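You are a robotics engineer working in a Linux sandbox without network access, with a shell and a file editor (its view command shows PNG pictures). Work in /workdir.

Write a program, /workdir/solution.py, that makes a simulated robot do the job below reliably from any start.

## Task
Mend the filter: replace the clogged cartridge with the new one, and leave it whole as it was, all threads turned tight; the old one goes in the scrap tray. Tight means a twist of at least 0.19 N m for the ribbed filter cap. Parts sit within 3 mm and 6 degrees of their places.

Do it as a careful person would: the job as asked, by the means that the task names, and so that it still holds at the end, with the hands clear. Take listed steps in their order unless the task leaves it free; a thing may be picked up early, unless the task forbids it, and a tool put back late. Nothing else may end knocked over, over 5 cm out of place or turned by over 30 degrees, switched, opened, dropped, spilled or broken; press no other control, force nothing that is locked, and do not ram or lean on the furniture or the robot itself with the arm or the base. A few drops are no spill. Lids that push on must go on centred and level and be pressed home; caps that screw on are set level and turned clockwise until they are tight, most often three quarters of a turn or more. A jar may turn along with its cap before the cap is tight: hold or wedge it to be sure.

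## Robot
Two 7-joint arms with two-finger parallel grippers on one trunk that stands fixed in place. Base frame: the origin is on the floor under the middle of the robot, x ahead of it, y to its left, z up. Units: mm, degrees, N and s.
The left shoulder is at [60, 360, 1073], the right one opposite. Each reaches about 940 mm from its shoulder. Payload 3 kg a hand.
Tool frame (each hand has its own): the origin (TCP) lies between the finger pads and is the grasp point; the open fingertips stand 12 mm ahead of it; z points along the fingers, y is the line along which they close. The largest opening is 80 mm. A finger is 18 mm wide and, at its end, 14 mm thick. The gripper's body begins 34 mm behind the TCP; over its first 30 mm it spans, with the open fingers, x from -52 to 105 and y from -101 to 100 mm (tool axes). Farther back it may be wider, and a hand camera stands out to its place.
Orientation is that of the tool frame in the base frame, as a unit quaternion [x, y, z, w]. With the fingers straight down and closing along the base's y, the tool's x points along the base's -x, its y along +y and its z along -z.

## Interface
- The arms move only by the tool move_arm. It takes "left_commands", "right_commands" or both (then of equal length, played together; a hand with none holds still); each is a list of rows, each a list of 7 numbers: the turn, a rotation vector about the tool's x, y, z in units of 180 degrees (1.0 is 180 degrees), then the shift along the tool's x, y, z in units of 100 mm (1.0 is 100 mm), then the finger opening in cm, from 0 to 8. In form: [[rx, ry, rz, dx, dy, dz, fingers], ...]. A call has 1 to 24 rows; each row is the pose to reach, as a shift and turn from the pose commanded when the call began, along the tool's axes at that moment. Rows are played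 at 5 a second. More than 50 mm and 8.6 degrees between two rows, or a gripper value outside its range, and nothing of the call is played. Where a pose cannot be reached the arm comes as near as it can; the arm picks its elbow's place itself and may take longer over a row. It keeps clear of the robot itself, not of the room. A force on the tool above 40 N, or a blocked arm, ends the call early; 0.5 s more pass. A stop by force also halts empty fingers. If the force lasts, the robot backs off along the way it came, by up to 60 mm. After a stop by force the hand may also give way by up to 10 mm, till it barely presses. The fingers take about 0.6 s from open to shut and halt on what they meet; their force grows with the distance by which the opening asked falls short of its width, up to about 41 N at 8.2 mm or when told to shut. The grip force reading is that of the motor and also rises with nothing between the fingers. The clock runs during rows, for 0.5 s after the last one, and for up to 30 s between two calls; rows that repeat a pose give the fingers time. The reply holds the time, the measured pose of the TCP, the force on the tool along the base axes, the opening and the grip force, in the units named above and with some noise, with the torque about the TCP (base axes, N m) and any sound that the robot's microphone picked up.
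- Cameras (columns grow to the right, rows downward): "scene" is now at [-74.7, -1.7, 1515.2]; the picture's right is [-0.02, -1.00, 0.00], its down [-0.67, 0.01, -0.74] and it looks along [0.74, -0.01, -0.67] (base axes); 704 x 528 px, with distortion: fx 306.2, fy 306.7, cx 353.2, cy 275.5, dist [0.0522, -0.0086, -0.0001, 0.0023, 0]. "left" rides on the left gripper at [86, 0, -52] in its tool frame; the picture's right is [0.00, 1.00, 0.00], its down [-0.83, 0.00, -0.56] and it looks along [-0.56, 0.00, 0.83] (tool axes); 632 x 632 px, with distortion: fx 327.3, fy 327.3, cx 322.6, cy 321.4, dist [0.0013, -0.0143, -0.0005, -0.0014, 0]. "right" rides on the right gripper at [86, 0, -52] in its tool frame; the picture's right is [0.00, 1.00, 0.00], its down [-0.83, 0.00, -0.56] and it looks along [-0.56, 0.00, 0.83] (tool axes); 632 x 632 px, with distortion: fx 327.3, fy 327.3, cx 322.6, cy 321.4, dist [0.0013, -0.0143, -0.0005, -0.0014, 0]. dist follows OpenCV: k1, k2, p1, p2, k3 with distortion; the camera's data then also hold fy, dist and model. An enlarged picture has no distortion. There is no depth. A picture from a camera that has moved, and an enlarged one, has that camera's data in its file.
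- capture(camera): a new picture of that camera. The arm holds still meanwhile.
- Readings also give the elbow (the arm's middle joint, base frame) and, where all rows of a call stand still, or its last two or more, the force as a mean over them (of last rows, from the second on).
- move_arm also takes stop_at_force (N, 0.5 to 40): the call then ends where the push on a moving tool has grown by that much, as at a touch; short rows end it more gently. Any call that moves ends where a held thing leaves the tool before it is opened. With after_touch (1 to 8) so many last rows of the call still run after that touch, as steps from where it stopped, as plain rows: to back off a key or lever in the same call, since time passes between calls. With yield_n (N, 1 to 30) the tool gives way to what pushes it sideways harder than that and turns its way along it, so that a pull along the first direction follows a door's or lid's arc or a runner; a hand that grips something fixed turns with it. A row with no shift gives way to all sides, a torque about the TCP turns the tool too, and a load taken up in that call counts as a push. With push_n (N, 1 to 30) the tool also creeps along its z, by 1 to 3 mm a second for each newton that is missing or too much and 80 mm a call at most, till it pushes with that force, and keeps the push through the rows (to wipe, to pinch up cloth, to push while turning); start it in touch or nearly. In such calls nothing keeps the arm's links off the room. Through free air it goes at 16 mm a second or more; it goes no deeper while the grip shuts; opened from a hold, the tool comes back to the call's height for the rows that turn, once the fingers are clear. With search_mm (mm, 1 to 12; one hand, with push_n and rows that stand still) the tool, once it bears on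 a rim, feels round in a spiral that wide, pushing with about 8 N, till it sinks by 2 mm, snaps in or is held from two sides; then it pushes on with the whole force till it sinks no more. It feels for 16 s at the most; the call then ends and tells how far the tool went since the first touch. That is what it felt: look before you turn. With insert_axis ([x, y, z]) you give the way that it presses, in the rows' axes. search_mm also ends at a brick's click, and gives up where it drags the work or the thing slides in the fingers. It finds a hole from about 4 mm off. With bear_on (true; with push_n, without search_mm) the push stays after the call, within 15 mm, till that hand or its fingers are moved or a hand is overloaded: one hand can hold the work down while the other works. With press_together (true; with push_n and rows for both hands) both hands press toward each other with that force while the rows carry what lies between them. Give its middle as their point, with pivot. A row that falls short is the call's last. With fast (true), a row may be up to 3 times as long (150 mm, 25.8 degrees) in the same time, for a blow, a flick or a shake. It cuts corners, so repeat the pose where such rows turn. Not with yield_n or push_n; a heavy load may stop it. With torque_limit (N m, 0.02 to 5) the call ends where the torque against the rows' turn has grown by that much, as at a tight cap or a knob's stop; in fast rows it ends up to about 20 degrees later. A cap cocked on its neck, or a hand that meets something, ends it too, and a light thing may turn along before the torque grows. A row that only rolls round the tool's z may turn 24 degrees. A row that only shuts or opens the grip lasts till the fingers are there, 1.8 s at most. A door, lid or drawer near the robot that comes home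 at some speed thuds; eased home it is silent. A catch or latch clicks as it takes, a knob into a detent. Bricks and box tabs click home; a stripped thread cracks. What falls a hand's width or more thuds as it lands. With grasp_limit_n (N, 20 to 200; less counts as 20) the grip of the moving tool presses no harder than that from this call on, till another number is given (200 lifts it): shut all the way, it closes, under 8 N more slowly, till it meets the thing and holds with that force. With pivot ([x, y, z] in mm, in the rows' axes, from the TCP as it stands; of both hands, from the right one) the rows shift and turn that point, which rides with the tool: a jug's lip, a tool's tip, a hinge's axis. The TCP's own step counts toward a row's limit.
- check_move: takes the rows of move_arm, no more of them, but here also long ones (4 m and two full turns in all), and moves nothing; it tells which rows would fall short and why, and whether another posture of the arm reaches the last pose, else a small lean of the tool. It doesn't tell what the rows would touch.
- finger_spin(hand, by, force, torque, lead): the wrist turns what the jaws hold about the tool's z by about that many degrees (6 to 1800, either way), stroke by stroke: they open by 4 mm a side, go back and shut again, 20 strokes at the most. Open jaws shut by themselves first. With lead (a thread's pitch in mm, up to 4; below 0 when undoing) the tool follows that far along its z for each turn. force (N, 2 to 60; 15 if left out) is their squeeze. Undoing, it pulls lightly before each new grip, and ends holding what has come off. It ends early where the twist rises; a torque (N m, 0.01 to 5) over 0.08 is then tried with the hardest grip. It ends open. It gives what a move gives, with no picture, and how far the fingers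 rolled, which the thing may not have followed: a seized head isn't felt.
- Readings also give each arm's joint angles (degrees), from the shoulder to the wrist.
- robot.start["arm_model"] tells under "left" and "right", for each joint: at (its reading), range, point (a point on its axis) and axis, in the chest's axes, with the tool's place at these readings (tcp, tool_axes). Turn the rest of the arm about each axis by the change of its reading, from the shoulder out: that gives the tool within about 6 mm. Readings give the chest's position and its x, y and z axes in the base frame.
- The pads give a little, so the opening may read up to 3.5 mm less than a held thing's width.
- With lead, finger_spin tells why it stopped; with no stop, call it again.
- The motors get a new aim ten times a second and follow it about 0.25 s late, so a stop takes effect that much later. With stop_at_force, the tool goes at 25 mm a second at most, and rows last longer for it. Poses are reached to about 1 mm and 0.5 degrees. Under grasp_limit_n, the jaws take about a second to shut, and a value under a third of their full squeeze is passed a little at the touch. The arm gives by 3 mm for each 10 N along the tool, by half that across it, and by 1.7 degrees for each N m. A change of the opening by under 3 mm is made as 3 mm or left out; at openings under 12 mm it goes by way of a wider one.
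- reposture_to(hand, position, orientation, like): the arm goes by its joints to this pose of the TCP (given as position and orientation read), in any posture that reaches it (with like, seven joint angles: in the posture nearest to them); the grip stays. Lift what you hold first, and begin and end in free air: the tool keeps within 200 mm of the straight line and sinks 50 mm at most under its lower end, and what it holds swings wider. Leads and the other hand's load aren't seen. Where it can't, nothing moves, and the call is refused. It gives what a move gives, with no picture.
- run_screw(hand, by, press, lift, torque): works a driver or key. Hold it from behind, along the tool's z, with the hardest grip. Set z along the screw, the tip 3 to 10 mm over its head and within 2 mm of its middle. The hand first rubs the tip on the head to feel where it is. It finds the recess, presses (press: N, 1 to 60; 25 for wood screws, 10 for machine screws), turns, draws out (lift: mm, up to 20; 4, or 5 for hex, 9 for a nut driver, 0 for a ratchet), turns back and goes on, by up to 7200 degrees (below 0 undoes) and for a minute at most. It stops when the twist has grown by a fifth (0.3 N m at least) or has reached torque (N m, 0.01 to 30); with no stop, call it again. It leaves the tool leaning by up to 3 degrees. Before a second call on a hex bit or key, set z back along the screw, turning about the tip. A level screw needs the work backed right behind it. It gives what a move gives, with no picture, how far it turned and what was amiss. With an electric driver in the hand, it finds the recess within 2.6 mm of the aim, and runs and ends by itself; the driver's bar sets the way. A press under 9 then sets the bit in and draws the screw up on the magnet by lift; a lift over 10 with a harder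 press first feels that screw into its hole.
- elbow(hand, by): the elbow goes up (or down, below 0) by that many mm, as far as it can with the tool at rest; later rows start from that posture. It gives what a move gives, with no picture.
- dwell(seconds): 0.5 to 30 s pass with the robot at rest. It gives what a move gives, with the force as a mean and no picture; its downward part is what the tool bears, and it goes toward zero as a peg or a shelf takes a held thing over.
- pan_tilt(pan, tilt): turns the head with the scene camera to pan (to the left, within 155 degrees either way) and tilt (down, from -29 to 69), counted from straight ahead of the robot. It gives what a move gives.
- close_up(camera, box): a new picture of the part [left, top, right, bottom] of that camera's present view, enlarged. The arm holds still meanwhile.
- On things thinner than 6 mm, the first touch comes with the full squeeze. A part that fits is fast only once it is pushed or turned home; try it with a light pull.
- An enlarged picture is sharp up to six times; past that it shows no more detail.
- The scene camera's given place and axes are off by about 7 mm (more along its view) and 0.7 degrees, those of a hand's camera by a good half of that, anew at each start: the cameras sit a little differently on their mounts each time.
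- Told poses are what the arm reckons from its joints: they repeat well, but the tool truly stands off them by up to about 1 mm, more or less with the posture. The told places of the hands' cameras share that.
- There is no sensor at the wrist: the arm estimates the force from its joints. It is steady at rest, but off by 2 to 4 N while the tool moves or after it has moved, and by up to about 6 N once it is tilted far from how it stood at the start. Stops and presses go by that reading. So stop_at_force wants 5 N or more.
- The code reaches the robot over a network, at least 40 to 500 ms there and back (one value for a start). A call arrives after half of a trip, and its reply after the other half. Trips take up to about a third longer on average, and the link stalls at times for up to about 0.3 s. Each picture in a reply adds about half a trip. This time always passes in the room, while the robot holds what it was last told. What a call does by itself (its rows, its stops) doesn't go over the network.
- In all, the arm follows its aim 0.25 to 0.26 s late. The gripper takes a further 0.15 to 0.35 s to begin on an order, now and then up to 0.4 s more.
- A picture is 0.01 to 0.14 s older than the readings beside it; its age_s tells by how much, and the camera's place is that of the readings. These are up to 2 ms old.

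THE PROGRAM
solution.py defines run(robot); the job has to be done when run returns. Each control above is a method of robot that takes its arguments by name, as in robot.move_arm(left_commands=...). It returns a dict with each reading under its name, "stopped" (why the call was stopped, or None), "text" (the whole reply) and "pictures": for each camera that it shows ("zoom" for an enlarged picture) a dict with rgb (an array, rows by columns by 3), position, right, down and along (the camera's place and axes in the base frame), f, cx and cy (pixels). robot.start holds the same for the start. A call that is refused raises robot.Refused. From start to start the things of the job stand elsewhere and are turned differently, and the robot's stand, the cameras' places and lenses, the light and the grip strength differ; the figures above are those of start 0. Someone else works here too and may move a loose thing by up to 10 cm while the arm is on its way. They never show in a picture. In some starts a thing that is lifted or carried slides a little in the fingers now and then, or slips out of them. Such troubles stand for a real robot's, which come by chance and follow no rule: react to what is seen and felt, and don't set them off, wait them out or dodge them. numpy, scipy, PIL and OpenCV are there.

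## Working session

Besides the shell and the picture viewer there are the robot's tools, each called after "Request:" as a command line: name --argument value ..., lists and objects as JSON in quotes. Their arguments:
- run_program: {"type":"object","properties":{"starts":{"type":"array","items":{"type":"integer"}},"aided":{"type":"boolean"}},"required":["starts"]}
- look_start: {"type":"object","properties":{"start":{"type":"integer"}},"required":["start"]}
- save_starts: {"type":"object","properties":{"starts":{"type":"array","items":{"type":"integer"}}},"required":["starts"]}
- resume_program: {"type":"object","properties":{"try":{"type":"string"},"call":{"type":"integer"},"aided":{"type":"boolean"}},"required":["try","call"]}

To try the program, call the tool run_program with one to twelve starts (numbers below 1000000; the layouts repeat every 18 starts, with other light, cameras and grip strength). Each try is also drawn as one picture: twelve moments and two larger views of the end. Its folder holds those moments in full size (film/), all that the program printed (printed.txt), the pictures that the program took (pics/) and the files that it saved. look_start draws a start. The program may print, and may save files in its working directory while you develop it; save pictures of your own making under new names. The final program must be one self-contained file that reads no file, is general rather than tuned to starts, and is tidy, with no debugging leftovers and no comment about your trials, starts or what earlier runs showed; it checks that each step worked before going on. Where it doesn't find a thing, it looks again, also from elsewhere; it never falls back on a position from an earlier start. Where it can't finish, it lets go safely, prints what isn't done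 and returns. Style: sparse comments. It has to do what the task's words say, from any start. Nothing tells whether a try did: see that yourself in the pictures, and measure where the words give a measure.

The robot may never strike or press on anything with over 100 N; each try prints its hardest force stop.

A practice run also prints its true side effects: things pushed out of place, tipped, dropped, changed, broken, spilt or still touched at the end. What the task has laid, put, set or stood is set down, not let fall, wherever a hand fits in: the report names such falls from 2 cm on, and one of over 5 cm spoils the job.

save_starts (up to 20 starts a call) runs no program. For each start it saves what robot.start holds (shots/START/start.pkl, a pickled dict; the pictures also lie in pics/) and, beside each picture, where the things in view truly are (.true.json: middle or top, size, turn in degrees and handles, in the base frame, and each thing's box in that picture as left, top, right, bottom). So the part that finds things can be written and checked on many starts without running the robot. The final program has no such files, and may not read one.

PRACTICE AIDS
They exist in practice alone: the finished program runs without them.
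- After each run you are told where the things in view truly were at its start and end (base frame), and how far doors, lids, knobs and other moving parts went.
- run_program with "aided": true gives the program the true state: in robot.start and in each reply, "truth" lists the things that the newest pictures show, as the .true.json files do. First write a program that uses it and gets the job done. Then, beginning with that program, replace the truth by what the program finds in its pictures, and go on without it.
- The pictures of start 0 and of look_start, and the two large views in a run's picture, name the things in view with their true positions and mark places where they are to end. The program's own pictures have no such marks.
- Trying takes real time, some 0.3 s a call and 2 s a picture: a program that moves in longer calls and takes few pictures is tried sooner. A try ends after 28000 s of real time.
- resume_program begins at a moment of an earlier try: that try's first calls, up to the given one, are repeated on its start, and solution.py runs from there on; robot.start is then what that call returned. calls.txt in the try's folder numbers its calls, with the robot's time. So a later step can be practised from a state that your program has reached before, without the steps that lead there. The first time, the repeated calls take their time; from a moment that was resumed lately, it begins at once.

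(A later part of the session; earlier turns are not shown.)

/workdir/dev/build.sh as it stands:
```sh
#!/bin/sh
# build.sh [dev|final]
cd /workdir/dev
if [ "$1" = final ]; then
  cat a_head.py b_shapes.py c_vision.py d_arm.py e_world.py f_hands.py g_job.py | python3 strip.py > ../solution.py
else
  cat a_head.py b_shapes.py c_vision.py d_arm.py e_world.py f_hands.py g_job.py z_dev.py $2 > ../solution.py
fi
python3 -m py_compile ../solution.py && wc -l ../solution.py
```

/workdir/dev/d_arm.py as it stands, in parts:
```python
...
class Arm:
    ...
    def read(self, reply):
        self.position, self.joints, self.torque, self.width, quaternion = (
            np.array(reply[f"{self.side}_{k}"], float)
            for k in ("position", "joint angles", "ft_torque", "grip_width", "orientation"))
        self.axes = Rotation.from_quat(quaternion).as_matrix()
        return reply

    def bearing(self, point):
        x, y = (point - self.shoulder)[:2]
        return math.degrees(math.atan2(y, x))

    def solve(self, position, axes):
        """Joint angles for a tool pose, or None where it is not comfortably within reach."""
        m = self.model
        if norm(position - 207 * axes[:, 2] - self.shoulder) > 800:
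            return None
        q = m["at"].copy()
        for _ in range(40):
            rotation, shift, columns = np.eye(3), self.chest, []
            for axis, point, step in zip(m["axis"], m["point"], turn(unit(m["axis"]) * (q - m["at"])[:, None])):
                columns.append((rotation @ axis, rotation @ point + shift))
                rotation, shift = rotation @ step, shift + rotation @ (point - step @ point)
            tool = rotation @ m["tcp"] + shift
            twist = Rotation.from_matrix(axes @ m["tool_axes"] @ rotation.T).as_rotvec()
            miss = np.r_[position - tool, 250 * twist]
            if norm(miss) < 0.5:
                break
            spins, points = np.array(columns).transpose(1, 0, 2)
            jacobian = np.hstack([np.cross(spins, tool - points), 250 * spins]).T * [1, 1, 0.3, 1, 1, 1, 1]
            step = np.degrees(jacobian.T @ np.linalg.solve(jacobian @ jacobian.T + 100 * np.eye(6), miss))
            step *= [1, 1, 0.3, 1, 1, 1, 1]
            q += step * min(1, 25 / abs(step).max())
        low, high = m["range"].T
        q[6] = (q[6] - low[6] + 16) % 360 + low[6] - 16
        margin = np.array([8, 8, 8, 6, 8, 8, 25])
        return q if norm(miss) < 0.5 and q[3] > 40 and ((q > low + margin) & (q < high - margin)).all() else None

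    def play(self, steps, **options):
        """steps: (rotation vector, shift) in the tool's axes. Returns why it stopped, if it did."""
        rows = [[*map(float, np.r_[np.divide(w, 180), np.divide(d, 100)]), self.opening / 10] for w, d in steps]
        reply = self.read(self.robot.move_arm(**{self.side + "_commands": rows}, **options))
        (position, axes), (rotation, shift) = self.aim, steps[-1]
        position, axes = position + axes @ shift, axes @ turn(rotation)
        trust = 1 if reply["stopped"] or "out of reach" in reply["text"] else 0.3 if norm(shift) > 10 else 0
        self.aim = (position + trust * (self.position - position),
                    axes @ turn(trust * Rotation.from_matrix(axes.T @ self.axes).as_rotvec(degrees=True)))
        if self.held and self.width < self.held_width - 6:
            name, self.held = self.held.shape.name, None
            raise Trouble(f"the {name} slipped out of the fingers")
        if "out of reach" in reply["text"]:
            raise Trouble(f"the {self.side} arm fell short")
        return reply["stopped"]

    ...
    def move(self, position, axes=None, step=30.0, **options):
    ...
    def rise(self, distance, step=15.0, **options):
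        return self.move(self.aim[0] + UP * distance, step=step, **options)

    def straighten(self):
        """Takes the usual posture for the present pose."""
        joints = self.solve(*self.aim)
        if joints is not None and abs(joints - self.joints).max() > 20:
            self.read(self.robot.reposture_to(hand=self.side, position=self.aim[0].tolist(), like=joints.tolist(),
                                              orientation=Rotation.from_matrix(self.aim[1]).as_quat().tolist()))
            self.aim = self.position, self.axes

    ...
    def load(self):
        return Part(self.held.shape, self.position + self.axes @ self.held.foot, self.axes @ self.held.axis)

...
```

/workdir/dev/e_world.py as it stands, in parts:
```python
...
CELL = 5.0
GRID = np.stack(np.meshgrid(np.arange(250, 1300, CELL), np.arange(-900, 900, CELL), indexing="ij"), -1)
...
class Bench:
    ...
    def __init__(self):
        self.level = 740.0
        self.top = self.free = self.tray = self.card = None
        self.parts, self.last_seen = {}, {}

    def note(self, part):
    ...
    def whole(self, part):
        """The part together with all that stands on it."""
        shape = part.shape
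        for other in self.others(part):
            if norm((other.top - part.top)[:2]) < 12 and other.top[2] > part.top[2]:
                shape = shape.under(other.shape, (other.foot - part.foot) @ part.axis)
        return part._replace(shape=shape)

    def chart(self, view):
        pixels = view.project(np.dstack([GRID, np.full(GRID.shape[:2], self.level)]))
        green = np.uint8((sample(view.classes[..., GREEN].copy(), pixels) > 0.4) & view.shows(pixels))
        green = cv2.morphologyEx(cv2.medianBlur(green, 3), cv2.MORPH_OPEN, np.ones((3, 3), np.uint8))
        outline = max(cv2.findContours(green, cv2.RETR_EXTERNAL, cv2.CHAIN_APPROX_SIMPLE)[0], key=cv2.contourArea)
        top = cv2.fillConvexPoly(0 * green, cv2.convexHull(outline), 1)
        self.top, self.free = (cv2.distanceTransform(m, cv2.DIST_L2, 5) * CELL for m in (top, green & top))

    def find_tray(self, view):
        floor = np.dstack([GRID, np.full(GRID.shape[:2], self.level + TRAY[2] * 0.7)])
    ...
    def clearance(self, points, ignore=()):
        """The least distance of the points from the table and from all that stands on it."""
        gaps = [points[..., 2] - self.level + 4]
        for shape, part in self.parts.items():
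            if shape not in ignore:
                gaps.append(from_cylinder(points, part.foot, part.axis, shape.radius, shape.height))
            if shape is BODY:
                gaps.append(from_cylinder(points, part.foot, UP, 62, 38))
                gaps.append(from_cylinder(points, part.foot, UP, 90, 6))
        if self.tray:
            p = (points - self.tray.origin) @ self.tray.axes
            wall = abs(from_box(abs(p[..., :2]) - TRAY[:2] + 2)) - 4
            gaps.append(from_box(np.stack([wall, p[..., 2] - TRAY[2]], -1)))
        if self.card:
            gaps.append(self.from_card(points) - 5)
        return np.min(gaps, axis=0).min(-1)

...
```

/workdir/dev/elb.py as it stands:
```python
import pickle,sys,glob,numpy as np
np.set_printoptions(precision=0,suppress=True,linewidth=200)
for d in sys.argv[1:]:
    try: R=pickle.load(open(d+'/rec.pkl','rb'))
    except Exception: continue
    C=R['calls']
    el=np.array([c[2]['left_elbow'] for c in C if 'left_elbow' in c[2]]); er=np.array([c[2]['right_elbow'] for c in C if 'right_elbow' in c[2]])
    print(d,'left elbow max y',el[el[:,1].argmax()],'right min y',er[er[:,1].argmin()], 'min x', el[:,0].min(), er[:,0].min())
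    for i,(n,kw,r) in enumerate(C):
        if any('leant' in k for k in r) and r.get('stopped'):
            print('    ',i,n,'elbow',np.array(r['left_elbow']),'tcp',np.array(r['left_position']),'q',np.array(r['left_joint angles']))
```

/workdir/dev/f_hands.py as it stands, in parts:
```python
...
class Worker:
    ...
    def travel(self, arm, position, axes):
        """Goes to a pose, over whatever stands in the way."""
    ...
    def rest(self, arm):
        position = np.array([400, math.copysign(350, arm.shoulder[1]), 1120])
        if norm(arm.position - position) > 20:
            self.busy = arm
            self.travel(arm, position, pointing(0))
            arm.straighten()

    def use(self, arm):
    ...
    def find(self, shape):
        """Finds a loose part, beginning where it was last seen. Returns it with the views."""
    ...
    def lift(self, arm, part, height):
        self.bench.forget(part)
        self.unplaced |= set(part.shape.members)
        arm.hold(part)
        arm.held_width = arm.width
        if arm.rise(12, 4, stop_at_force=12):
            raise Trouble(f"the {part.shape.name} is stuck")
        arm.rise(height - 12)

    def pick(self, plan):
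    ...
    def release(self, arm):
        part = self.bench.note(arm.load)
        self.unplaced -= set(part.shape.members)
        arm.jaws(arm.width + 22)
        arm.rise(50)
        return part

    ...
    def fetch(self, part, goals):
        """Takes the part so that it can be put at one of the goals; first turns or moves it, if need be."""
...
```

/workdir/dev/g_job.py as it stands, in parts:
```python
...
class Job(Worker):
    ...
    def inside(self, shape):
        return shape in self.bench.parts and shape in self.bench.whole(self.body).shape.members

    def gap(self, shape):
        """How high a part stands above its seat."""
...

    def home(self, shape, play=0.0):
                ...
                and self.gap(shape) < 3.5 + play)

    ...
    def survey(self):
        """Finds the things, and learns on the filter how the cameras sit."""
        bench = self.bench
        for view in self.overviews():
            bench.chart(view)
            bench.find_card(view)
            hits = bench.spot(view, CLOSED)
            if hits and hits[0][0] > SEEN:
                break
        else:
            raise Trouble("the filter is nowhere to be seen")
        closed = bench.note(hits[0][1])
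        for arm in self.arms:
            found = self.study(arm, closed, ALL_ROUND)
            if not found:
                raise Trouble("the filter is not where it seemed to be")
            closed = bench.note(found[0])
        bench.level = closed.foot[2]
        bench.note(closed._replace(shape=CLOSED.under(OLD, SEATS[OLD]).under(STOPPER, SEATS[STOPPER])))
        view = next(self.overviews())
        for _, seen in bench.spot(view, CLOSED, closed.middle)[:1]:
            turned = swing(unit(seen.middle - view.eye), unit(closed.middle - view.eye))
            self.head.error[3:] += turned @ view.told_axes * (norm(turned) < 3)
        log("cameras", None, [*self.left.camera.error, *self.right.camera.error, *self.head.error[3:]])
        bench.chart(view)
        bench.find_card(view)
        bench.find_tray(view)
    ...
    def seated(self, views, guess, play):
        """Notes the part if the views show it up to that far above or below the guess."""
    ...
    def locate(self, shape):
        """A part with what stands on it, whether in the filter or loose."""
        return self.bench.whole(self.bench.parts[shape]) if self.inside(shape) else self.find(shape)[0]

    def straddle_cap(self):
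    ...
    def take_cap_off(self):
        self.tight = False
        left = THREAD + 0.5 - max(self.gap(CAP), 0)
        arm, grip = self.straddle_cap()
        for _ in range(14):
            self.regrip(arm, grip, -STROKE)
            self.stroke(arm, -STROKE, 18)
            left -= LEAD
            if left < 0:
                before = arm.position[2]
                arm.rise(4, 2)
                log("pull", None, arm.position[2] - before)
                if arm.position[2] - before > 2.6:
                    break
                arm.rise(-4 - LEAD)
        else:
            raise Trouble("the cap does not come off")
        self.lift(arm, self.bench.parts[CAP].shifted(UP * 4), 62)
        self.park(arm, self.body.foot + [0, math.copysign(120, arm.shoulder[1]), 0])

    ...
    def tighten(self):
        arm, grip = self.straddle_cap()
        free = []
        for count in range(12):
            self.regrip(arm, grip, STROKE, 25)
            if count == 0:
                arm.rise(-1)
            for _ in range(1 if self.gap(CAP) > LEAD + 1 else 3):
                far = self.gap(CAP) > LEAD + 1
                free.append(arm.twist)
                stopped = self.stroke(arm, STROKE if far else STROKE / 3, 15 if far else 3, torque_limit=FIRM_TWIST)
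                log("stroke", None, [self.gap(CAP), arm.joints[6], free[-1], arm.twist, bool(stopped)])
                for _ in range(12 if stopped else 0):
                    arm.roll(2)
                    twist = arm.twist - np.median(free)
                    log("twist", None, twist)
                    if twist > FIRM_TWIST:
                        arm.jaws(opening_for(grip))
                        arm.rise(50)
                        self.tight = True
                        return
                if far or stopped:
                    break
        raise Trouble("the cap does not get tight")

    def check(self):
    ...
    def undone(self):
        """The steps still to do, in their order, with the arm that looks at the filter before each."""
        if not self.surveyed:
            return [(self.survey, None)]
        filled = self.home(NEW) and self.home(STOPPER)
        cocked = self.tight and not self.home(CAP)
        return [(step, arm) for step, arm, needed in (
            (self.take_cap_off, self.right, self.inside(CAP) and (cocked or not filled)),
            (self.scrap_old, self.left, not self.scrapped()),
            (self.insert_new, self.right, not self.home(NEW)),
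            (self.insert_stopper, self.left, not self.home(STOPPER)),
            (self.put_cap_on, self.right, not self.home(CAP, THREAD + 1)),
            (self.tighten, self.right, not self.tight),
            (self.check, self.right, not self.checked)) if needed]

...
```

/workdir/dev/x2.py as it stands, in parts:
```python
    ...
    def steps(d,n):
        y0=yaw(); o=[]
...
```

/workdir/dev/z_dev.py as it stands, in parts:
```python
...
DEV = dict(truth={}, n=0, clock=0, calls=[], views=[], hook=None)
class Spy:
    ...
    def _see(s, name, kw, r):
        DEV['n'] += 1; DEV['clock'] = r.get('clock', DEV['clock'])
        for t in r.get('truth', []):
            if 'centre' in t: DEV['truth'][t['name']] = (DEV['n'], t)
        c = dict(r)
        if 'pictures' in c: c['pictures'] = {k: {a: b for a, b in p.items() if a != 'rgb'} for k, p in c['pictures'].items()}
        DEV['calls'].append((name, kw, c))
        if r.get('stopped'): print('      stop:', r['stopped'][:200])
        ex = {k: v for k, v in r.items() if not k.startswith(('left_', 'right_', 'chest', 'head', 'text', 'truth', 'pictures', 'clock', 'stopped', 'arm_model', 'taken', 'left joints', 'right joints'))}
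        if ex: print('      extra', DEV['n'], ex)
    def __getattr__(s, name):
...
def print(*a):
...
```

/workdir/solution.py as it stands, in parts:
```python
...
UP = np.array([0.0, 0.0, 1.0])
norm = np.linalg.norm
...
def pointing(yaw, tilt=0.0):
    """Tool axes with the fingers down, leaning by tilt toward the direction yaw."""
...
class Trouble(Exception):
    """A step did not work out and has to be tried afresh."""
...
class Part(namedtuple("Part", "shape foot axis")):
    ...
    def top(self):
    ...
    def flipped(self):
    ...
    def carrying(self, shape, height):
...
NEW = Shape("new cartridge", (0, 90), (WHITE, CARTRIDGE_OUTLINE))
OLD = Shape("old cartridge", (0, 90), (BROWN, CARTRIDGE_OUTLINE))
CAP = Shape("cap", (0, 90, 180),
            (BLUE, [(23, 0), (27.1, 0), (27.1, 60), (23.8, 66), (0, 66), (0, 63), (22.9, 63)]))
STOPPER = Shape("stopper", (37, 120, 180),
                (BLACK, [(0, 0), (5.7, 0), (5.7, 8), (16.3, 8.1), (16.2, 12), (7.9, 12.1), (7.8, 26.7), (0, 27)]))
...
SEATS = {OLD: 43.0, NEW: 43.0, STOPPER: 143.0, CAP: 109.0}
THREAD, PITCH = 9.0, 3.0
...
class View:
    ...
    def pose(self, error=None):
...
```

```bash
cd /workdir/dev && python3 - <<'E'
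def edit(f,*pairs):
    s=open(f).read()
    for a,b in pairs:
        assert s.count(a)==1,(f,a,s.count(a))
        s=s.replace(a,b)
    open(f,'w').write(s)
edit('d_arm.py',
('''        if self.held and self.width < self.held_width - 6:''','''        if self.held and ("left the tool" in reply["text"] or self.width < self.held_width - 6):'''),
('''        """Takes the usual posture for the present pose."""
        joints = self.solve(*self.aim)
        if joints is not None and abs(joints - self.joints).max() > 20:''','''        """Takes the usual posture for the present pose, with the elbow on top."""
        joints = self.solve(*self.aim)
        if joints is not None and abs(joints - self.joints).max() > 5:'''),
('''        q = m["at"].copy()
''','''        q = m["at"] * [1, 1, 0, 1, 0, 1, 1]
'''))
edit('e_world.py',
('''        self.top = self.free = self.tray = self.card = None
''','''        self.top = self.free = self.tray = self.card = None
        self.sides = -np.inf, np.inf
'''),
('''        self.top, self.free = (cv2.distanceTransform(m, cv2.DIST_L2, 5) * CELL for m in (top, green & top))
''','''        self.top, self.free = (cv2.distanceTransform(m, cv2.DIST_L2, 5) * CELL for m in (top, green & top))
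        self.sides = np.percentile(GRID[top > 0, 1], (1, 99)) + (-70, 70)
'''),
('''        """The least distance of the points from the table and from all that stands on it."""
        gaps = [points[..., 2] - self.level + 4]
''','''        """The least distance of the points from the table, from what stands on it and from a wall beside it."""
        gaps = [points[..., 2] - self.level + 4, points[..., 1] - self.sides[0], self.sides[1] - points[..., 1]]
'''))
edit('f_hands.py',
('''        position = np.array([400, math.copysign(350, arm.shoulder[1]), 1120])
        if norm(arm.position - position) > 20:
            self.busy = arm
            self.travel(arm, position, pointing(0))
            arm.straighten()
''','''        """Draws the arm back in line with its shoulder, so that the elbow does not swing out."""
        ahead, back = (np.array([x, math.copysign(340, arm.shoulder[1]), 1120]) for x in (660, 420))
        if norm(arm.position - back) > 20:
            self.busy = arm
            self.travel(arm, ahead, pointing(0))
            arm.straighten()
            arm.move(back)
'''),
('''        if arm.rise(12, 4, stop_at_force=12):
            raise Trouble(f"the {part.shape.name} is stuck")
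        arm.rise(height - 12)
''','''        start = arm.aim[0]
        if all(arm.move(start + UP * 12, step=2, stop_at_force=10) for _ in range(2)):
            self.release(arm)
            raise Trouble(f"the {part.shape.name} is stuck")
        arm.move(start + UP * height, step=15)
'''))
edit('g_job.py',
('''        left = THREAD + 0.5 - max(self.gap(CAP), 0)
''','''        left = 0 if CAP in self.unplaced else THREAD + 0.5 - max(self.gap(CAP), 0)
'''),
('''        raise Trouble("the cap does not get tight")
''','''        self.unplaced.add(CAP)
        raise Trouble("the cap does not get tight")
'''),
('''        cocked = self.tight and not self.home(CAP)
''','''        cocked = CAP in self.unplaced or (self.tight and not self.home(CAP))
'''),
('''            (self.take_cap_off, self.right,''','''            (self.find_dropped_parts, self.right, self.unplaced - set(self.bench.parts)),
            (self.take_cap_off, self.right,'''),
('''        return self.bench.whole(self.bench.parts[shape]) if self.inside(shape) else self.find(shape)[0]
''','''        bench = self.bench
        if self.inside(shape):
            return bench.whole(bench.parts[shape])
        if shape is STOPPER and OLD in bench.parts and not self.inside(OLD):
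            if STOPPER not in bench.parts or STOPPER in bench.whole(bench.parts[OLD]).shape.members:
                old, views = self.find(OLD)
                bench.parts.pop(STOPPER, None)
                for end in (old, old.flipped()) if old.lean > 45 else (old,):
                    if self.seated(views, end.carrying(STOPPER, SEATS[STOPPER] - SEATS[OLD]), 10 * (old.lean < 45)):
                        return bench.parts[STOPPER]
        return self.find(shape)[0]

    def find_dropped_parts(self):
        for shape in SEATS:
            if shape in self.unplaced and shape not in self.bench.parts:
                self.locate(shape)
'''),
('''        bench = self.bench
        stopper = bench.parts[STOPPER] if self.inside(STOPPER) else None
        if not stopper and OLD in bench.parts and STOPPER in bench.whole(bench.parts[OLD]).shape.members:
            old, views = self.find(OLD)
            bench.parts.pop(STOPPER, None)
            stopper = self.seated(views, old.carrying(STOPPER, SEATS[STOPPER] - SEATS[OLD]), 10)
        new = bench.parts[NEW]
        goal = new.carrying(STOPPER, SEATS[STOPPER] - SEATS[NEW])
        plan = self.fetch(stopper or self.find(STOPPER)[0], [goal])
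''','''        new = self.bench.parts[NEW]
        goal = new.carrying(STOPPER, SEATS[STOPPER] - SEATS[NEW])
        plan = self.fetch(self.locate(STOPPER), [goal])
'''))
edit('z_dev.py',
('''        if ex: print('      extra', DEV['n'], ex)''','''        ex = {k: v for k, v in ex.items() if not k.startswith(('stops so far', 'hardest press')) and 'times; it has' not in k}
        if ex: print('      extra', DEV['n'], ex)'''))
E
cat > x_drop.py <<'E'


# ---- test harness: lets a held part fall once, at a random moment
import os, random
random.seed(os.urandom(8))
DROP = dict(shape=random.choice(DROP_SHAPES), skip=random.choice(DROP_CALLS), done=False)
_play = Arm.play
def _play_and_drop(self, steps, **options):
    if self.held and not DROP['done'] and self.held.shape.name == DROP['shape'][0] and norm(steps[-1][1]) > 15 and not options:
        if (DROP['shape'][0] == 'cap') and (DROP['shape'][1] != (NEW in JOB[0].bench.parts and JOB[0].inside(NEW))):
            return _play(self, steps, **options)
        DROP['skip'] -= 1
        if DROP['skip'] < 0:
            DROP['done'] = True
            k = random.randint(1, len(steps))
            held, self.held = self.held, None
            self.opening = 0.0
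            rows = steps[:k]
            self.robot.move_arm(**{self.side + '_commands': [[*map(float, np.r_[np.divide(w, 180), np.divide(d, 100)]), 0 if i < k - 3 else (self.width + 8) / 10] for i, (w, d) in enumerate(rows + rows[-1:] * (k < 4) * 2)]})
            self.read(self.robot.move_arm(**{self.side + '_commands': [[0] * 6 + [(self.width + 3) / 10]] * 2}))
            self.read(self.robot.move_arm(**{self.side + '_commands': [[0] * 7] * 2}))
            self.aim = self.position, self.axes
            print('TEST DROP', DROP, k, len(steps), self.position.round())
            raise Trouble(f"the {held.shape.name} slipped out of the fingers")
    return _play(self, steps, **options)
Arm.play = _play_and_drop
JOB = []
_job_init = Job.__init__
def _keep(self, robot):
    _job_init(self, robot); JOB.append(self)
Job.__init__ = _keep
E
./build.sh dev && python3 - <<'E'
import pickle,time
src=open('/workdir/solution.py').read().split('# ---- development wrapper')[0]
exec(src)
np.set_printoptions(precision=1,suppress=True)
class R: pass
for i in (0,1,12,14):
    r=R(); r.start=pickle.load(open(f'/workdir/shots/{i}/start.pkl','rb'))
    for side,y in (('left',340),('right',-340)):
        a=Arm(r,side); print(side,a.solve(np.array([660,y,1120.]),pointing(0)),a.solve(np.array([420,y,1120.]),pointing(0)),a.solve(np.array([680,0,900.]),pointing(a.bearing(np.array([680,0,0])))))
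E
```

```text
1387 ../solution.py
left [  2.4   7.4  -0.6 101.8   0.1  70.8   1.8] [  4.3 -35.6  -1.  145.2  -0.6  70.4   3.7] [29.  40.3  1.5 84.9 -1.2 54.8  0.6]
right [  2.2   7.4  -0.3 101.8   0.   70.7   1.9] [  3.3 -35.6  -0.1 145.2  -0.1  70.4   3.3] [28.1 40.4  2.6 84.7 -2.1 54.9  1.1]
left [  3.6   7.4  -1.8 101.9   0.2  70.7   1.8] [  5.4 -35.7  -1.9 145.2  -1.2  70.4   4.3] [29.4 40.3  0.9 84.8 -0.7 54.9  0.4]
right [  2.    7.4  -0.1 101.9   0.   70.7   1.9] [  3.1 -35.7   0.1 145.2   0.   70.4   3.1] [28.  40.3  2.7 84.9 -2.2 54.9  1.2]
left [  3.3   7.4  -1.4 101.9   0.2  70.7   1.8] [  5.3 -35.7  -1.8 145.2  -1.1  70.4   4.2] [29.3 40.3  1.  84.9 -0.8 54.8  0.4]
right [  1.1   7.4   0.9 101.9  -0.1  70.7   2. ] [  2.  -35.6   1.  145.2   0.6  70.4   2.6] [27.3 40.4  3.6 84.8 -2.9 54.9  1.6]
left [  1.7   7.4   0.2 101.9  -0.   70.7   1.9] [  2.8 -35.6   0.3 145.2   0.2  70.4   3. ] [28.  40.4  2.8 84.8 -2.2 54.9  1.2]
right [  3.3   7.4  -1.4 101.9   0.2  70.7   1.8] [  5.  -35.6  -1.6 145.2  -1.   70.4   4.1] [29.2 40.2  1.2 85.  -0.9 54.8  0.5]
```

```bash
cd /workdir/dev && sed -i 's/abs(joints - self.joints).max() > 5:/abs(joints - self.joints).max() > 3:/' d_arm.py && ./build.sh dev
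```

```text
1387 ../solution.py
```

Request:
run_program --starts '[7,15,16,17,19,20,21,22,23,24,26,30]' --aided true

```text
start 7: the program ran to its end; ended at 554 s after 260 calls; force stops 0; side effects: none; picture: runs/018_start7/film.png
truly, at the start (base frame, mm): washer filter body middle [560.0, -1.0, 802.0], turned -71.0 degrees; cartridge middle [658.0, -366.0, 794.0], turned 113.0 degrees; ribbed filter cap middle [560.0, -1.0, 882.0], turned -71.0 degrees; clogged cartridge middle [560.0, -1.0, 837.0], turned -71.0 degrees; scrap tray top [570.0, 310.0, 744.0], turned -90.0 degrees; scrap tray middle [570.0, 310.0, 757.0], turned -90.0 degrees
truly, at the end (base frame, mm): washer filter body middle [561.0, -1.0, 802.0], turned -71.0 degrees; cartridge middle [561.0, 0.0, 837.0], turned 140.0 degrees; ribbed filter cap middle [561.0, -1.0, 882.0], turned -76.0 degrees; clogged cartridge middle [575.0, 314.0, 798.0], turned -31.0 degrees; scrap tray top [570.0, 310.0, 744.0], turned -90.0 degrees; scrap tray middle [570.0, 310.0, 757.0], turned -90.0 degrees
[260 554s] The filter is mended.
[260 554s] cpu 22.836950178000002 clock 554.2

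start 15: the program ran to its end; ended at 627 s after 254 calls; force stops 0; side effects: none; picture: runs/018_start15/film.png
truly, at the start (base frame, mm): washer filter body middle [638.0, -130.0, 802.0], turned -72.0 degrees; cartridge middle [505.0, -172.0, 794.0], turned -9.0 degrees; ribbed filter cap middle [638.0, -130.0, 882.0], turned -72.0 degrees; clogged cartridge middle [638.0, -130.0, 837.0], turned -72.0 degrees; scrap tray top [620.0, 210.0, 744.0], turned -90.0 degrees; scrap tray middle [620.0, 210.0, 757.0], turned -90.0 degrees
truly, at the end (base frame, mm): washer filter body middle [638.0, -130.0, 802.0], turned -72.0 degrees; cartridge middle [638.0, -130.0, 837.0], turned -2.0 degrees; ribbed filter cap middle [638.0, -130.0, 882.0], turned -75.0 degrees; clogged cartridge middle [619.0, 220.0, 798.0], turned -53.0 degrees; scrap tray top [620.0, 210.0, 744.0], turned -90.0 degrees; scrap tray middle [620.0, 210.0, 757.0], turned -90.0 degrees
[254 627s] The filter is mended.
[254 627s] cpu 23.633905608 clock 627.2

start 16: the program ran to its end; ended at 592 s after 251 calls; force stops 0; side effects: none; picture: runs/018_start16/film.png
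truly, at the start (base frame, mm): washer filter body middle [790.0, -137.0, 802.0], turned -141.0 degrees; cartridge middle [633.0, -98.0, 794.0], turned -146.0 degrees; ribbed filter cap middle [790.0, -137.0, 882.0], turned -141.0 degrees; clogged cartridge middle [790.0, -137.0, 837.0], turned -141.0 degrees; scrap tray top [720.0, 210.0, 744.0], turned -90.0 degrees; scrap tray middle [720.0, 210.0, 757.0], turned -90.0 degrees
truly, at the end (base frame, mm): washer filter body middle [790.0, -137.0, 802.0], turned -141.0 degrees; cartridge middle [790.0, -137.0, 837.0], turned -152.0 degrees; ribbed filter cap middle [790.0, -137.0, 882.0], turned -151.0 degrees; clogged cartridge middle [724.0, 220.0, 798.0], turned -106.0 degrees; scrap tray top [720.0, 210.0, 744.0], turned -90.0 degrees
[251 592s] The filter is mended.
[251 592s] cpu 24.202303876000002 clock 591.9

start 17: the program ran to its end; ended at 850 s after 324 calls; force stops 0; side effects: none; picture: runs/018_start17/film.png
truly, at the start (base frame, mm): washer filter body middle [711.0, 54.0, 802.0], turned -82.0 degrees; cartridge middle [665.0, -172.0, 794.0], turned -38.0 degrees; ribbed filter cap middle [711.0, 54.0, 882.0], turned -82.0 degrees; clogged cartridge middle [711.0, 54.0, 837.0], turned -82.0 degrees; scrap tray top [720.0, 360.0, 744.0], turned -90.0 degrees; scrap tray middle [720.0, 360.0, 757.0], turned -90.0 degrees
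truly, at the end (base frame, mm): washer filter body middle [711.0, 54.0, 802.0], turned -82.0 degrees; cartridge middle [711.0, 54.0, 837.0], turned -27.0 degrees; cartridge stopper middle [642.0, -90.0, 754.0], turned -100.0 degrees; ribbed filter cap middle [760.0, -91.0, 773.0], turned 66.0 degrees; clogged cartridge middle [725.0, 368.0, 798.0], turned -56.0 degrees; scrap tray top [720.0, 360.0, 744.0], turned -90.0 degrees
[214 522s] Trouble: the stopper does not go into its seat.
[237 582s] Trouble: the stopper cannot be gripped where it is.
[253 632s] Trouble: the stopper cannot be gripped where it is.
[269 681s] Trouble: the stopper cannot be gripped where it is.
[285 731s] Trouble: the stopper cannot be gripped where it is.
[302 783s] Trouble: the stopper cannot be gripped where it is.
[319 835s] Trouble: the stopper cannot be gripped where it is.
[324 850s] Not done: insert stopper, put cap on, tighten, check.
[324 850s] cpu 37.094759849999996 clock 849.9

start 19: the program ran to its end; ended at 632 s after 264 calls; force stops 0; side effects: none; picture: runs/018_start19/film.png
truly, at the start (base frame, mm): washer filter body middle [578.0, -100.0, 802.0], turned -73.0 degrees; cartridge middle [604.0, -290.0, 794.0], turned -173.0 degrees; ribbed filter cap middle [578.0, -100.0, 882.0], turned -73.0 degrees; clogged cartridge middle [578.0, -100.0, 837.0], turned -73.0 degrees; scrap tray top [620.0, 260.0, 744.0], turned -90.0 degrees; scrap tray middle [620.0, 260.0, 757.0], turned -90.0 degrees; filter leaflet middle [850.0, -213.0, 873.0], turned -93.0 degrees
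truly, at the end (base frame, mm): washer filter body middle [578.0, -100.0, 802.0], turned -73.0 degrees; cartridge middle [578.0, -99.0, 837.0], turned -157.0 degrees; ribbed filter cap middle [578.0, -100.0, 882.0], turned -119.0 degrees; clogged cartridge middle [622.0, 267.0, 798.0], turned -40.0 degrees; scrap tray top [620.0, 260.0, 744.0], turned -90.0 degrees; scrap tray middle [620.0, 260.0, 757.0], turned -90.0 degrees
[264 632s] The filter is mended.
[264 632s] cpu 23.788190775 clock 632.1

start 20: the program ran to its end; ended at 626 s after 268 calls; force stops 0; side effects: none; picture: runs/018_start20/film.png
truly, at the start (base frame, mm): washer filter body middle [676.0, -34.0, 802.0], turned -95.0 degrees; cartridge middle [772.0, -208.0, 794.0], turned 131.0 degrees; ribbed filter cap middle [676.0, -34.0, 882.0], turned -95.0 degrees; clogged cartridge middle [676.0, -34.0, 837.0], turned -95.0 degrees; scrap tray top [720.0, 210.0, 744.0], turned -90.0 degrees; scrap tray middle [720.0, 210.0, 757.0], turned -90.0 degrees
truly, at the end (base frame, mm): washer filter body middle [676.0, -33.0, 802.0], turned -95.0 degrees; cartridge middle [675.0, -34.0, 837.0], turned 158.0 degrees; ribbed filter cap middle [676.0, -33.0, 882.0], turned -110.0 degrees; clogged cartridge middle [719.0, 218.0, 798.0], turned -82.0 degrees; scrap tray top [720.0, 210.0, 744.0], turned -90.0 degrees
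[268 626s] The filter is mended.
[268 626s] cpu 27.826548200999998 clock 625.6

start 21: the program ran to its end; ended at 686 s after 268 calls; force stops 0; side effects: none; picture: runs/018_start21/film.png
truly, at the start (base frame, mm): washer filter body middle [759.0, -148.0, 802.0], turned -152.0 degrees; cartridge middle [719.0, -304.0, 794.0], turned 58.0 degrees; ribbed filter cap middle [759.0, -148.0, 882.0], turned -152.0 degrees; clogged cartridge middle [759.0, -148.0, 837.0], turned -152.0 degrees; scrap tray top [720.0, 260.0, 744.0], turned -90.0 degrees
truly, at the end (base frame, mm): washer filter body middle [759.0, -149.0, 802.0], turned -152.0 degrees; cartridge middle [759.0, -149.0, 837.0], turned 71.0 degrees; ribbed filter cap middle [759.0, -149.0, 882.0], turned 178.0 degrees; clogged cartridge middle [722.0, 267.0, 798.0], turned -127.0 degrees; scrap tray top [720.0, 260.0, 744.0], turned -90.0 degrees
[183 465s] Trouble: the cap has moved.
[268 686s] The filter is mended.
[268 686s] cpu 27.513804714000003 clock 686.2

start 22: the program ran to its end; ended at 641 s after 255 calls; force stops 0; side effects: none; picture: runs/018_start22/film.png
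truly, at the start (base frame, mm): washer filter body middle [751.0, 17.0, 802.0], turned -137.0 degrees; cartridge middle [592.0, -7.0, 794.0], turned -3.0 degrees; ribbed filter cap middle [751.0, 17.0, 882.0], turned -137.0 degrees; clogged cartridge middle [751.0, 17.0, 837.0], turned -137.0 degrees; scrap tray top [720.0, 310.0, 744.0], turned -90.0 degrees; scrap tray middle [720.0, 310.0, 757.0], turned -90.0 degrees
truly, at the end (base frame, mm): washer filter body middle [751.0, 17.0, 802.0], turned -137.0 degrees; cartridge middle [752.0, 17.0, 837.0], turned -8.0 degrees; ribbed filter cap middle [751.0, 17.0, 882.0], turned -141.0 degrees; clogged cartridge middle [722.0, 320.0, 798.0], turned -105.0 degrees; scrap tray top [720.0, 310.0, 744.0], turned -90.0 degrees
[255 641s] The filter is mended.
[255 641s] cpu 24.56644687 clock 640.6

start 23: the program ran to its end; ended at 559 s after 257 calls; force stops 0; side effects: none; picture: runs/018_start23/film.png
truly, at the start (base frame, mm): washer filter body middle [643.0, -162.0, 802.0], turned -126.0 degrees; cartridge middle [483.0, -85.0, 794.0], turned 154.0 degrees; ribbed filter cap middle [643.0, -162.0, 882.0], turned -126.0 degrees; clogged cartridge middle [643.0, -162.0, 837.0], turned -126.0 degrees; scrap tray top [570.0, 210.0, 744.0], turned -90.0 degrees; scrap tray middle [570.0, 210.0, 757.0], turned -90.0 degrees
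truly, at the end (base frame, mm): washer filter body middle [643.0, -161.0, 802.0], turned -126.0 degrees; cartridge middle [644.0, -161.0, 837.0], turned 145.0 degrees; ribbed filter cap middle [643.0, -161.0, 882.0], turned -138.0 degrees; clogged cartridge middle [576.0, 209.0, 798.0], turned -103.0 degrees; scrap tray top [570.0, 210.0, 744.0], turned -90.0 degrees; scrap tray middle [570.0, 210.0, 757.0], turned -90.0 degrees
[257 559s] The filter is mended.
[257 559s] cpu 22.509573264 clock 558.7

start 24: the program did not end by itself; ended at 78 s after 32 calls; force stops 0; side effects: none; picture: runs/018_start24/film.png
truly, at the start (base frame, mm): washer filter body middle [713.0, -41.0, 802.0], turned -80.0 degrees; cartridge middle [652.0, -262.0, 794.0], turned -171.0 degrees; ribbed filter cap middle [713.0, -41.0, 882.0], turned -80.0 degrees; clogged cartridge middle [713.0, -41.0, 837.0], turned -80.0 degrees; scrap tray top [720.0, 210.0, 744.0], turned -90.0 degrees; scrap tray middle [720.0, 210.0, 757.0], turned -90.0 degrees
truly, at the end (base frame, mm): washer filter body middle [713.0, -41.0, 802.0], turned -80.0 degrees; cartridge middle [652.0, -262.0, 794.0], turned -171.0 degrees; ribbed filter cap middle [713.0, -41.0, 882.0], turned -80.0 degrees; clogged cartridge middle [713.0, -41.0, 837.0], turned -80.0 degrees; scrap tray top [720.0, 210.0, 744.0], turned -90.0 degrees; scrap tray middle [720.0, 210.0, 757.0], turned -90.0 degrees; filter leaflet middle [1034.0, -235.0, 873.0], turned -94.0 degrees

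start 26: the program ran to its end; ended at 682 s after 281 calls; force stops 0; side effects: none; picture: runs/018_start26/film.png
truly, at the start (base frame, mm): washer filter body middle [657.0, -13.0, 802.0], turned -88.0 degrees; cartridge middle [680.0, -210.0, 794.0], turned 5.0 degrees; ribbed filter cap middle [657.0, -13.0, 882.0], turned -88.0 degrees; clogged cartridge middle [657.0, -13.0, 837.0], turned -88.0 degrees; scrap tray top [620.0, 210.0, 744.0], turned -90.0 degrees; scrap tray middle [620.0, 210.0, 757.0], turned -90.0 degrees
truly, at the end (base frame, mm): washer filter body middle [658.0, -14.0, 802.0], turned -74.0 degrees; cartridge middle [658.0, -15.0, 837.0], turned 25.0 degrees; ribbed filter cap middle [658.0, -14.0, 882.0], turned -96.0 degrees; clogged cartridge middle [621.0, 216.0, 798.0], turned -54.0 degrees; scrap tray top [620.0, 210.0, 744.0], turned -90.0 degrees; scrap tray middle [620.0, 210.0, 757.0], turned -90.0 degrees
[78 192s]       stop: stopped in row 7 (right hand): the held thing left the tool; the commanded pose is now the measured one
[78 192s] Trouble: the cap slipped out of the fingers.
[281 682s] The filter is mended.
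[281 682s] cpu 26.317769004000002 clock 682.1

start 30: the program ran to its end; ended at 763 s after 288 calls; force stops 0; side effects: none; picture: runs/018_start30/film.png
truly, at the start (base frame, mm): washer filter body middle [689.0, -165.0, 802.0], turned -15.0 degrees; cartridge middle [515.0, -397.0, 794.0], turned -129.0 degrees; ribbed filter cap middle [689.0, -165.0, 882.0], turned -15.0 degrees; clogged cartridge middle [689.0, -165.0, 837.0], turned -15.0 degrees; scrap tray top [620.0, 210.0, 744.0], turned -90.0 degrees; scrap tray middle [620.0, 210.0, 757.0], turned -90.0 degrees
truly, at the end (base frame, mm): washer filter body middle [689.0, -165.0, 802.0], turned -15.0 degrees; cartridge middle [688.0, -165.0, 837.0], turned -64.0 degrees; ribbed filter cap middle [689.0, -165.0, 882.0], turned -41.0 degrees; clogged cartridge middle [627.0, 212.0, 798.0], turned 6.0 degrees; scrap tray top [620.0, 210.0, 744.0], turned -90.0 degrees; scrap tray middle [620.0, 210.0, 757.0], turned -90.0 degrees
[135 348s]       stop: stopped in row 5 (right hand): the held thing left the tool; the commanded pose is now the measured one
[135 348s] Trouble: the new cartridge slipped out of the fingers.
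[288 763s] The filter is mended.
[288 763s] cpu 29.103796656 clock 763.0
```

```bash
cd /workdir; tail -12 runs/018_start24/calls.txt; cat runs/018_start24/printed.txt; ls runs/018_start24/pics | tr '\n' ' '; echo; nproc; free -m; python3 -c "
import cv2,numpy,scipy,sys; print(cv2.__version__,numpy.__version__,scipy.__version__,sys.version); print(cv2.getNumThreads())"; python3 dev/elb.py runs/018_*
```

```text
21 50.9 s move_arm
22 56.1 s move_arm
23 56.4 s capture
24 60.2 s move_arm
25 60.6 s capture
26 66.4 s move_arm
27 69.8 s move_arm
28 70.0 s capture
29 74.6 s move_arm
30 74.8 s capture
31 77.6 s move_arm
32 77.9 s capture
000_left.json 000_left.png 000_right.json 000_right.png 000_scene.json 000_scene.png 008_scene.json 008_scene.png 011_right.json 011_right.png 013_right.json 013_right.png 017_right.json 017_right.png 020_right.json 020_right.png 022_right.json 022_right.png 031_left.json 031_left.png 033_left.json 033_left.png 037_left.json 037_left.png 040_left.json 040_left.png 042_left.json 042_left.png 
2
               total        used        free      shared  buff/cache   available
Mem:            3984         286        3790          13          63        3698
Swap:              0           0           0
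4.12.0 2.3.5 1.16.1 3.13.15 (main, Aug  5 2026, 12:25:43) [GCC 15.3.0]
2
runs/018_start15 left elbow max y [ -56.  367. 1378.] right min y [ 183. -376. 1375.] min x -57.8 -57.0
runs/018_start16 left elbow max y [ -56.  372. 1378.] right min y [ -56. -373. 1378.] min x -57.9 -58.0
runs/018_start17 left elbow max y [ -56.  367. 1378.] right min y [ -58. -368. 1378.] min x -57.9 -58.1
runs/018_start19 left elbow max y [ 182.  372. 1376.] right min y [ 191. -441. 1361.] min x -57.9 -58.0
runs/018_start20 left elbow max y [ -57.  365. 1378.] right min y [ -56. -366. 1378.] min x -58.2 -57.9
runs/018_start21 left elbow max y [ -57.  369. 1378.] right min y [ -58. -366. 1378.] min x -57.1 -58.0
runs/018_start22 left elbow max y [ -56.  368. 1378.] right min y [ -57. -368. 1378.] min x -57.1 -57.1
runs/018_start23 left elbow max y [ -56.  371. 1378.] right min y [ 183. -371. 1375.] min x -57.1 -58.1
runs/018_start26 left elbow max y [ -56.  368. 1378.] right min y [ -57. -367. 1378.] min x -57.2 -57.2
runs/018_start30 left elbow max y [ -56.  368. 1378.] right min y [ 199. -479. 1343.] min x -58.0 -58.0
runs/018_start7 left elbow max y [ 188.  426. 1366.] right min y [ 190. -428. 1365.] min x -57.0 -57.1
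```

```bash
cd /workdir && cut -c1-170 runs/018_start17/log.txt | sed -n '/INSERT_NEW/,$p' | grep -v "stop: stopped in row.*as much" | head -75
```

```text
124  322s INSERT_NEW 
126  327s first   new car [ 665. -171.  796.] 0* err [-0.4  1.4  1.5] 0* [0.8]
128  333s study   new car [ 665. -171.  796.] 0* err [-0.3  0.8  2.4] 0* [0.79 0.79]
130  336s there   new car [ 665. -171.  796.] 0* err [-0.1  0.9  2.3] 0* [ 0.8   0.29  0.09 -0.12]
132  343s closed  33.5
138  356s held    new car [711.  56. 932.] 0* err [-0.2  1.   2.4] 0* [ 0.67  0.64  0.56 -0.69]
138  356s slid    new car [711.  56. 932.] 0* err [-0.   1.   2.3] 0* [ 0.67  0.74  0.6  -0.81]
138  356s there   filter [711.  55. 804.] 0* err [0.1 0.7 2.5] 0* [ 0.64 -0.11 -0.28 -0.06]
141  368s lowered new car [712.  55. 839.] 0* err [-0.2  0.7  2. ] 1* [ 0.59 -0.57  0.  ]
148  388s first   filter+ [711.  53. 802.] 0* err [-0.2 -0.6  0.2] 0* [0.65]
150  394s study   filter+ [711.  54. 802.] 0* err [-0.1 -0.5  0.3] 0* [0.63 0.66]
150  394s seated  new car [711.  54. 837.] 0* err [-0.3 -0.5 -0.4] 0* [ 0.63  0.66 -0.48  0.09 -0.22]
150  394s INSERT_STOPPER 
152  400s first   old car+ [725. 367. 797.] 0* err [-0.1 -1.2 -0.7] 0* [0.71]
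154  406s study   old car+ [725. 368. 799.] 0* err [-0.2 -0.4  1.1] 0* [0.66 0.65]
154  406s seated  stopper [725. 368. 858.] 1* err [-0.  -0.3  0.6] 0* [ 0.74  0.75 -0.1   0.18 -0.97]
156  410s there   stopper [725. 368. 858.] 1* err [-0.3 -0.4  0.5] 0* [ 0.71 -0.26 -0.05 -0.08]
158  417s closed  14.4
164  430s held    stopper [711.  53. 911.] 1* err [ 0.1 -0.2 -1.4] 1* [ 0.69 -0.15  0.01 -0.9 ]
164  430s slid    stopper [709.  54. 912.] 12* err [-2.1  1.  -0.3] 1* [0.74 0.53 0.17 0.51]
164  430s there   new car [711.  54. 837.] 0* err [-0.1 -0.4 -0.4] 0* [ 0.62  0.38  0.09 -0.05]
166  432s held    stopper [711.  54. 912.] 0* err [-2.1  0.5  1. ] 11* [ 0.71 -0.12 -0.21  0.42]
166  432s slid    stopper [711.  53. 912.] 5* err [-1.6 -0.3  0.6] 11* [ 0.73  1.09 -1.91  0.12]
166  432s there   new car [710.  53. 837.] 0* err [-0.6 -0.6 -0.4] 0* [ 0.62 -0.26 -0.26 -0.01]
169  440s lowered stopper [711.  53. 901.] 0* err [-2.7  0.2  0.8] 12* [ 0.34 -0.21  4.76]
172  444s held    stopper [710.  53. 912.] 1* err [-2.   0.2  0.5] 12* [ 0.71  0.03 -0.07 -0.26]
172  444s slid    stopper [711.  53. 911.] 6* err [-1.  -0.5 -0.2] 12* [ 0.74  2.07 -1.35 -0.96]
172  444s there   new car [711.  53. 837.] 0* err [-0.4 -0.5 -0.4] 0* [ 0.6  -0.1  -0.14 -0.01]
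175  451s lowered stopper [711.  53. 901.] 1* err [-2.   0.4  0.8] 12* [ 0.04 -0.16  4.74]
178  455s held    stopper [710.  53. 912.] 0* err [-2.8  0.9  1. ] 12* [0.72 0.11 0.   0.02]
178  455s slid    stopper [711.  52. 912.] 5* err [-2.1  0.4  0.5] 12* [ 0.75  1.75 -1.25 -0.37]
178  455s there   new car [710.  53. 837.] 0* err [-0.6 -0.7 -0.4] 0* [ 0.62 -0.2  -0.31 -0.04]
181  462s lowered stopper [709.  54. 904.] 0* err [-2.7  0.8  1. ] 13* [-1.59  0.35  7.98]
184  466s held    stopper [710.  54. 912.] 1* err [-1.8  0.6  0.8] 13* [ 0.69  0.4   0.25 -0.1 ]
184  466s slid    stopper [711.  53. 911.] 7* err [-0.6 -0.4 -0.1] 13* [ 0.75  2.77 -1.74 -0.95]
184  466s there   new car [710.  53. 837.] 0* err [-0.5 -0.7 -0.4] 0* [ 0.6  -0.18 -0.33 -0.02]
187  473s lowered stopper [712.  52. 902.] 1* err [-0.4 -0.6  0.1] 20* [ 0.63 -0.96  6.  ]
190  477s held    stopper [710.  54. 913.] 0* err [-0.7 -0.1  0.6] 19* [ 0.68 -0.16  0.    0.19]
190  477s slid    stopper [710.  54. 913.] 1* err [-0.7 -0.2  0.7] 19* [ 0.68 -0.08 -0.19  0.28]
190  477s there   new car [710.  54. 837.] 0* err [-0.6 -0.4 -0.4] 0* [ 0.67 -0.09  0.12 -0.03]
193  484s lowered stopper [711.  55. 904.] 0* err [-0.9 -0.4  0.1] 20* [0.18 1.06 8.05]
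196  488s held    stopper [711.  54. 912.] 0* err [-1.5  0.2  0.7] 20* [ 0.68  0.02 -0.24  0.51]
196  488s slid    stopper [711.  54. 912.] 1* err [-1.6  0.2  1.1] 20* [ 0.66  0.06 -0.48  0.9 ]
196  488s there   new car [710.  54. 837.] 0* err [-0.5 -0.4 -0.4] 0* [ 0.66 -0.1   0.08 -0.02]
199  495s lowered stopper [711.  53. 904.] 0* err [-1.  -0.4  0.8] 20* [-0.01 -0.83  7.77]
202  499s held    stopper [710.  54. 912.] 0* err [-1.2 -0.5  0.9] 20* [ 0.68 -0.07  0.32 -0.15]
202  499s slid    stopper [710.  53. 911.] 2* err [-0.8 -0.8  0.4] 20* [ 0.68  0.54 -0.28 -0.65]
202  499s there   new car [710.  54. 837.] 0* err [-0.6 -0.4 -0.4] 0* [ 0.65 -0.15 -0.01 -0.03]
205  506s lowered stopper [708.  55. 905.] 0* err [-1.1 -0.5  0.9] 20* [-3.07  1.04  8.82]
208  510s held    stopper [710.  53. 912.] 0* err [-0.5 -0.2  1. ] 20* [ 0.68 -0.12 -0.17  0.13]
208  510s slid    stopper [711.  53. 912.] 1* err [-0.5 -0.2  1. ] 20* [ 0.67 -0.03 -0.32  0.13]
208  510s there   new car [710.  54. 837.] 0* err [-0.5 -0.5 -0.4] 0* [ 0.66 -0.1  -0.01 -0.  ]
210  512s held    stopper [713.  52. 912.] 0* err [-1.4 -0.3  0.7] 20* [ 0.71 -0.08 -0.1   0.01]
210  512s slid    stopper [713.  51. 912.] 4* err [-1.  -0.6  0.6] 20* [ 0.72  1.08 -1.1  -0.09]
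210  512s there   new car [711.  53. 837.] 0* err [-0.5 -0.6 -0.4] 0* [ 0.67 -0.06 -0.18 -0.02]
213  520s lowered stopper [713.  51. 902.] 0* err [-0.7 -0.7  0.7] 19* [ 2.43 -2.16  5.69]
Trouble: the stopper does not go into its seat.
218  530s held    stopper [640. -90. 880.] 37* err [-0.8 -0.   0.1] 17* [0.59 0.05 0.03 0.18]
218  530s slid    stopper [640. -90. 880.] 37* err [-0.7 -0.   0.2] 17* [0.6  0.17 0.01 0.3 ]
218  530s bare    [63. 63.]
220  534s held    stopper [640. -90. 780.] 37* err [-1.1 -0.1 -0.1] 18* [ 0.42  0.02  0.05 -0.09]
220  534s slid    stopper [643. -94. 779.] 37* err [ 2.3 -4.1 -0.9] 18* [ 0.57  3.1  -4.23 -1.02]
223  542s lowered stopper [640. -90. 753.] 37* err [ 2.5 -3.3 -0.8] 18* [ 0.5  -0.27 -1.42]
228  553s first   filter+ [711.  53. 802.] 0* err [-0.4 -0.7  0.4] 0* [0.66]
230  558s study   filter+ [711.  53. 803.] 0* err [-0.3 -0.5  0.7] 0* [0.63 0.65]
230  558s seated  new car [710.  53. 837.] 0* err [-0.8 -0.5 -0.2] 0* [ 0.64  0.68 -0.92  0.2  -0.47]
230  558s INSERT_STOPPER 
235  575s first   stopper [642. -91. 753.] 180* err [ 0.  -0.6 -1.3] 0* [0.63 0.79 0.76 0.76 0.44 0.39 0.31]
237  582s study   stopper [642. -89. 749.] 177* err [-0.4  0.8 -4.7] 0* [0.76 0.75]
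Trouble: the stopper cannot be gripped where it is.
244  603s first   filter+ [711.  54. 803.] 0* err [-0.3 -0.5  0.7] 0* [0.66]
246  609s study   filter+ [711.  54. 803.] 0* err [-0.2 -0.3  0.9] 0* [0.65 0.66]
246  609s seated  new car [710.  54. 837.] 0* err [-0.6 -0.3 -0.3] 0* [ 0.63  0.68 -0.71  0.15 -0.69]
246  609s INSERT_STOPPER 
251  626s first   stopper [642. -89. 750.] 177* err [-0.3  0.7 -4.4] 0* [0.8  0.79 0.78 0.66 0.42 0.32 0.31]
```

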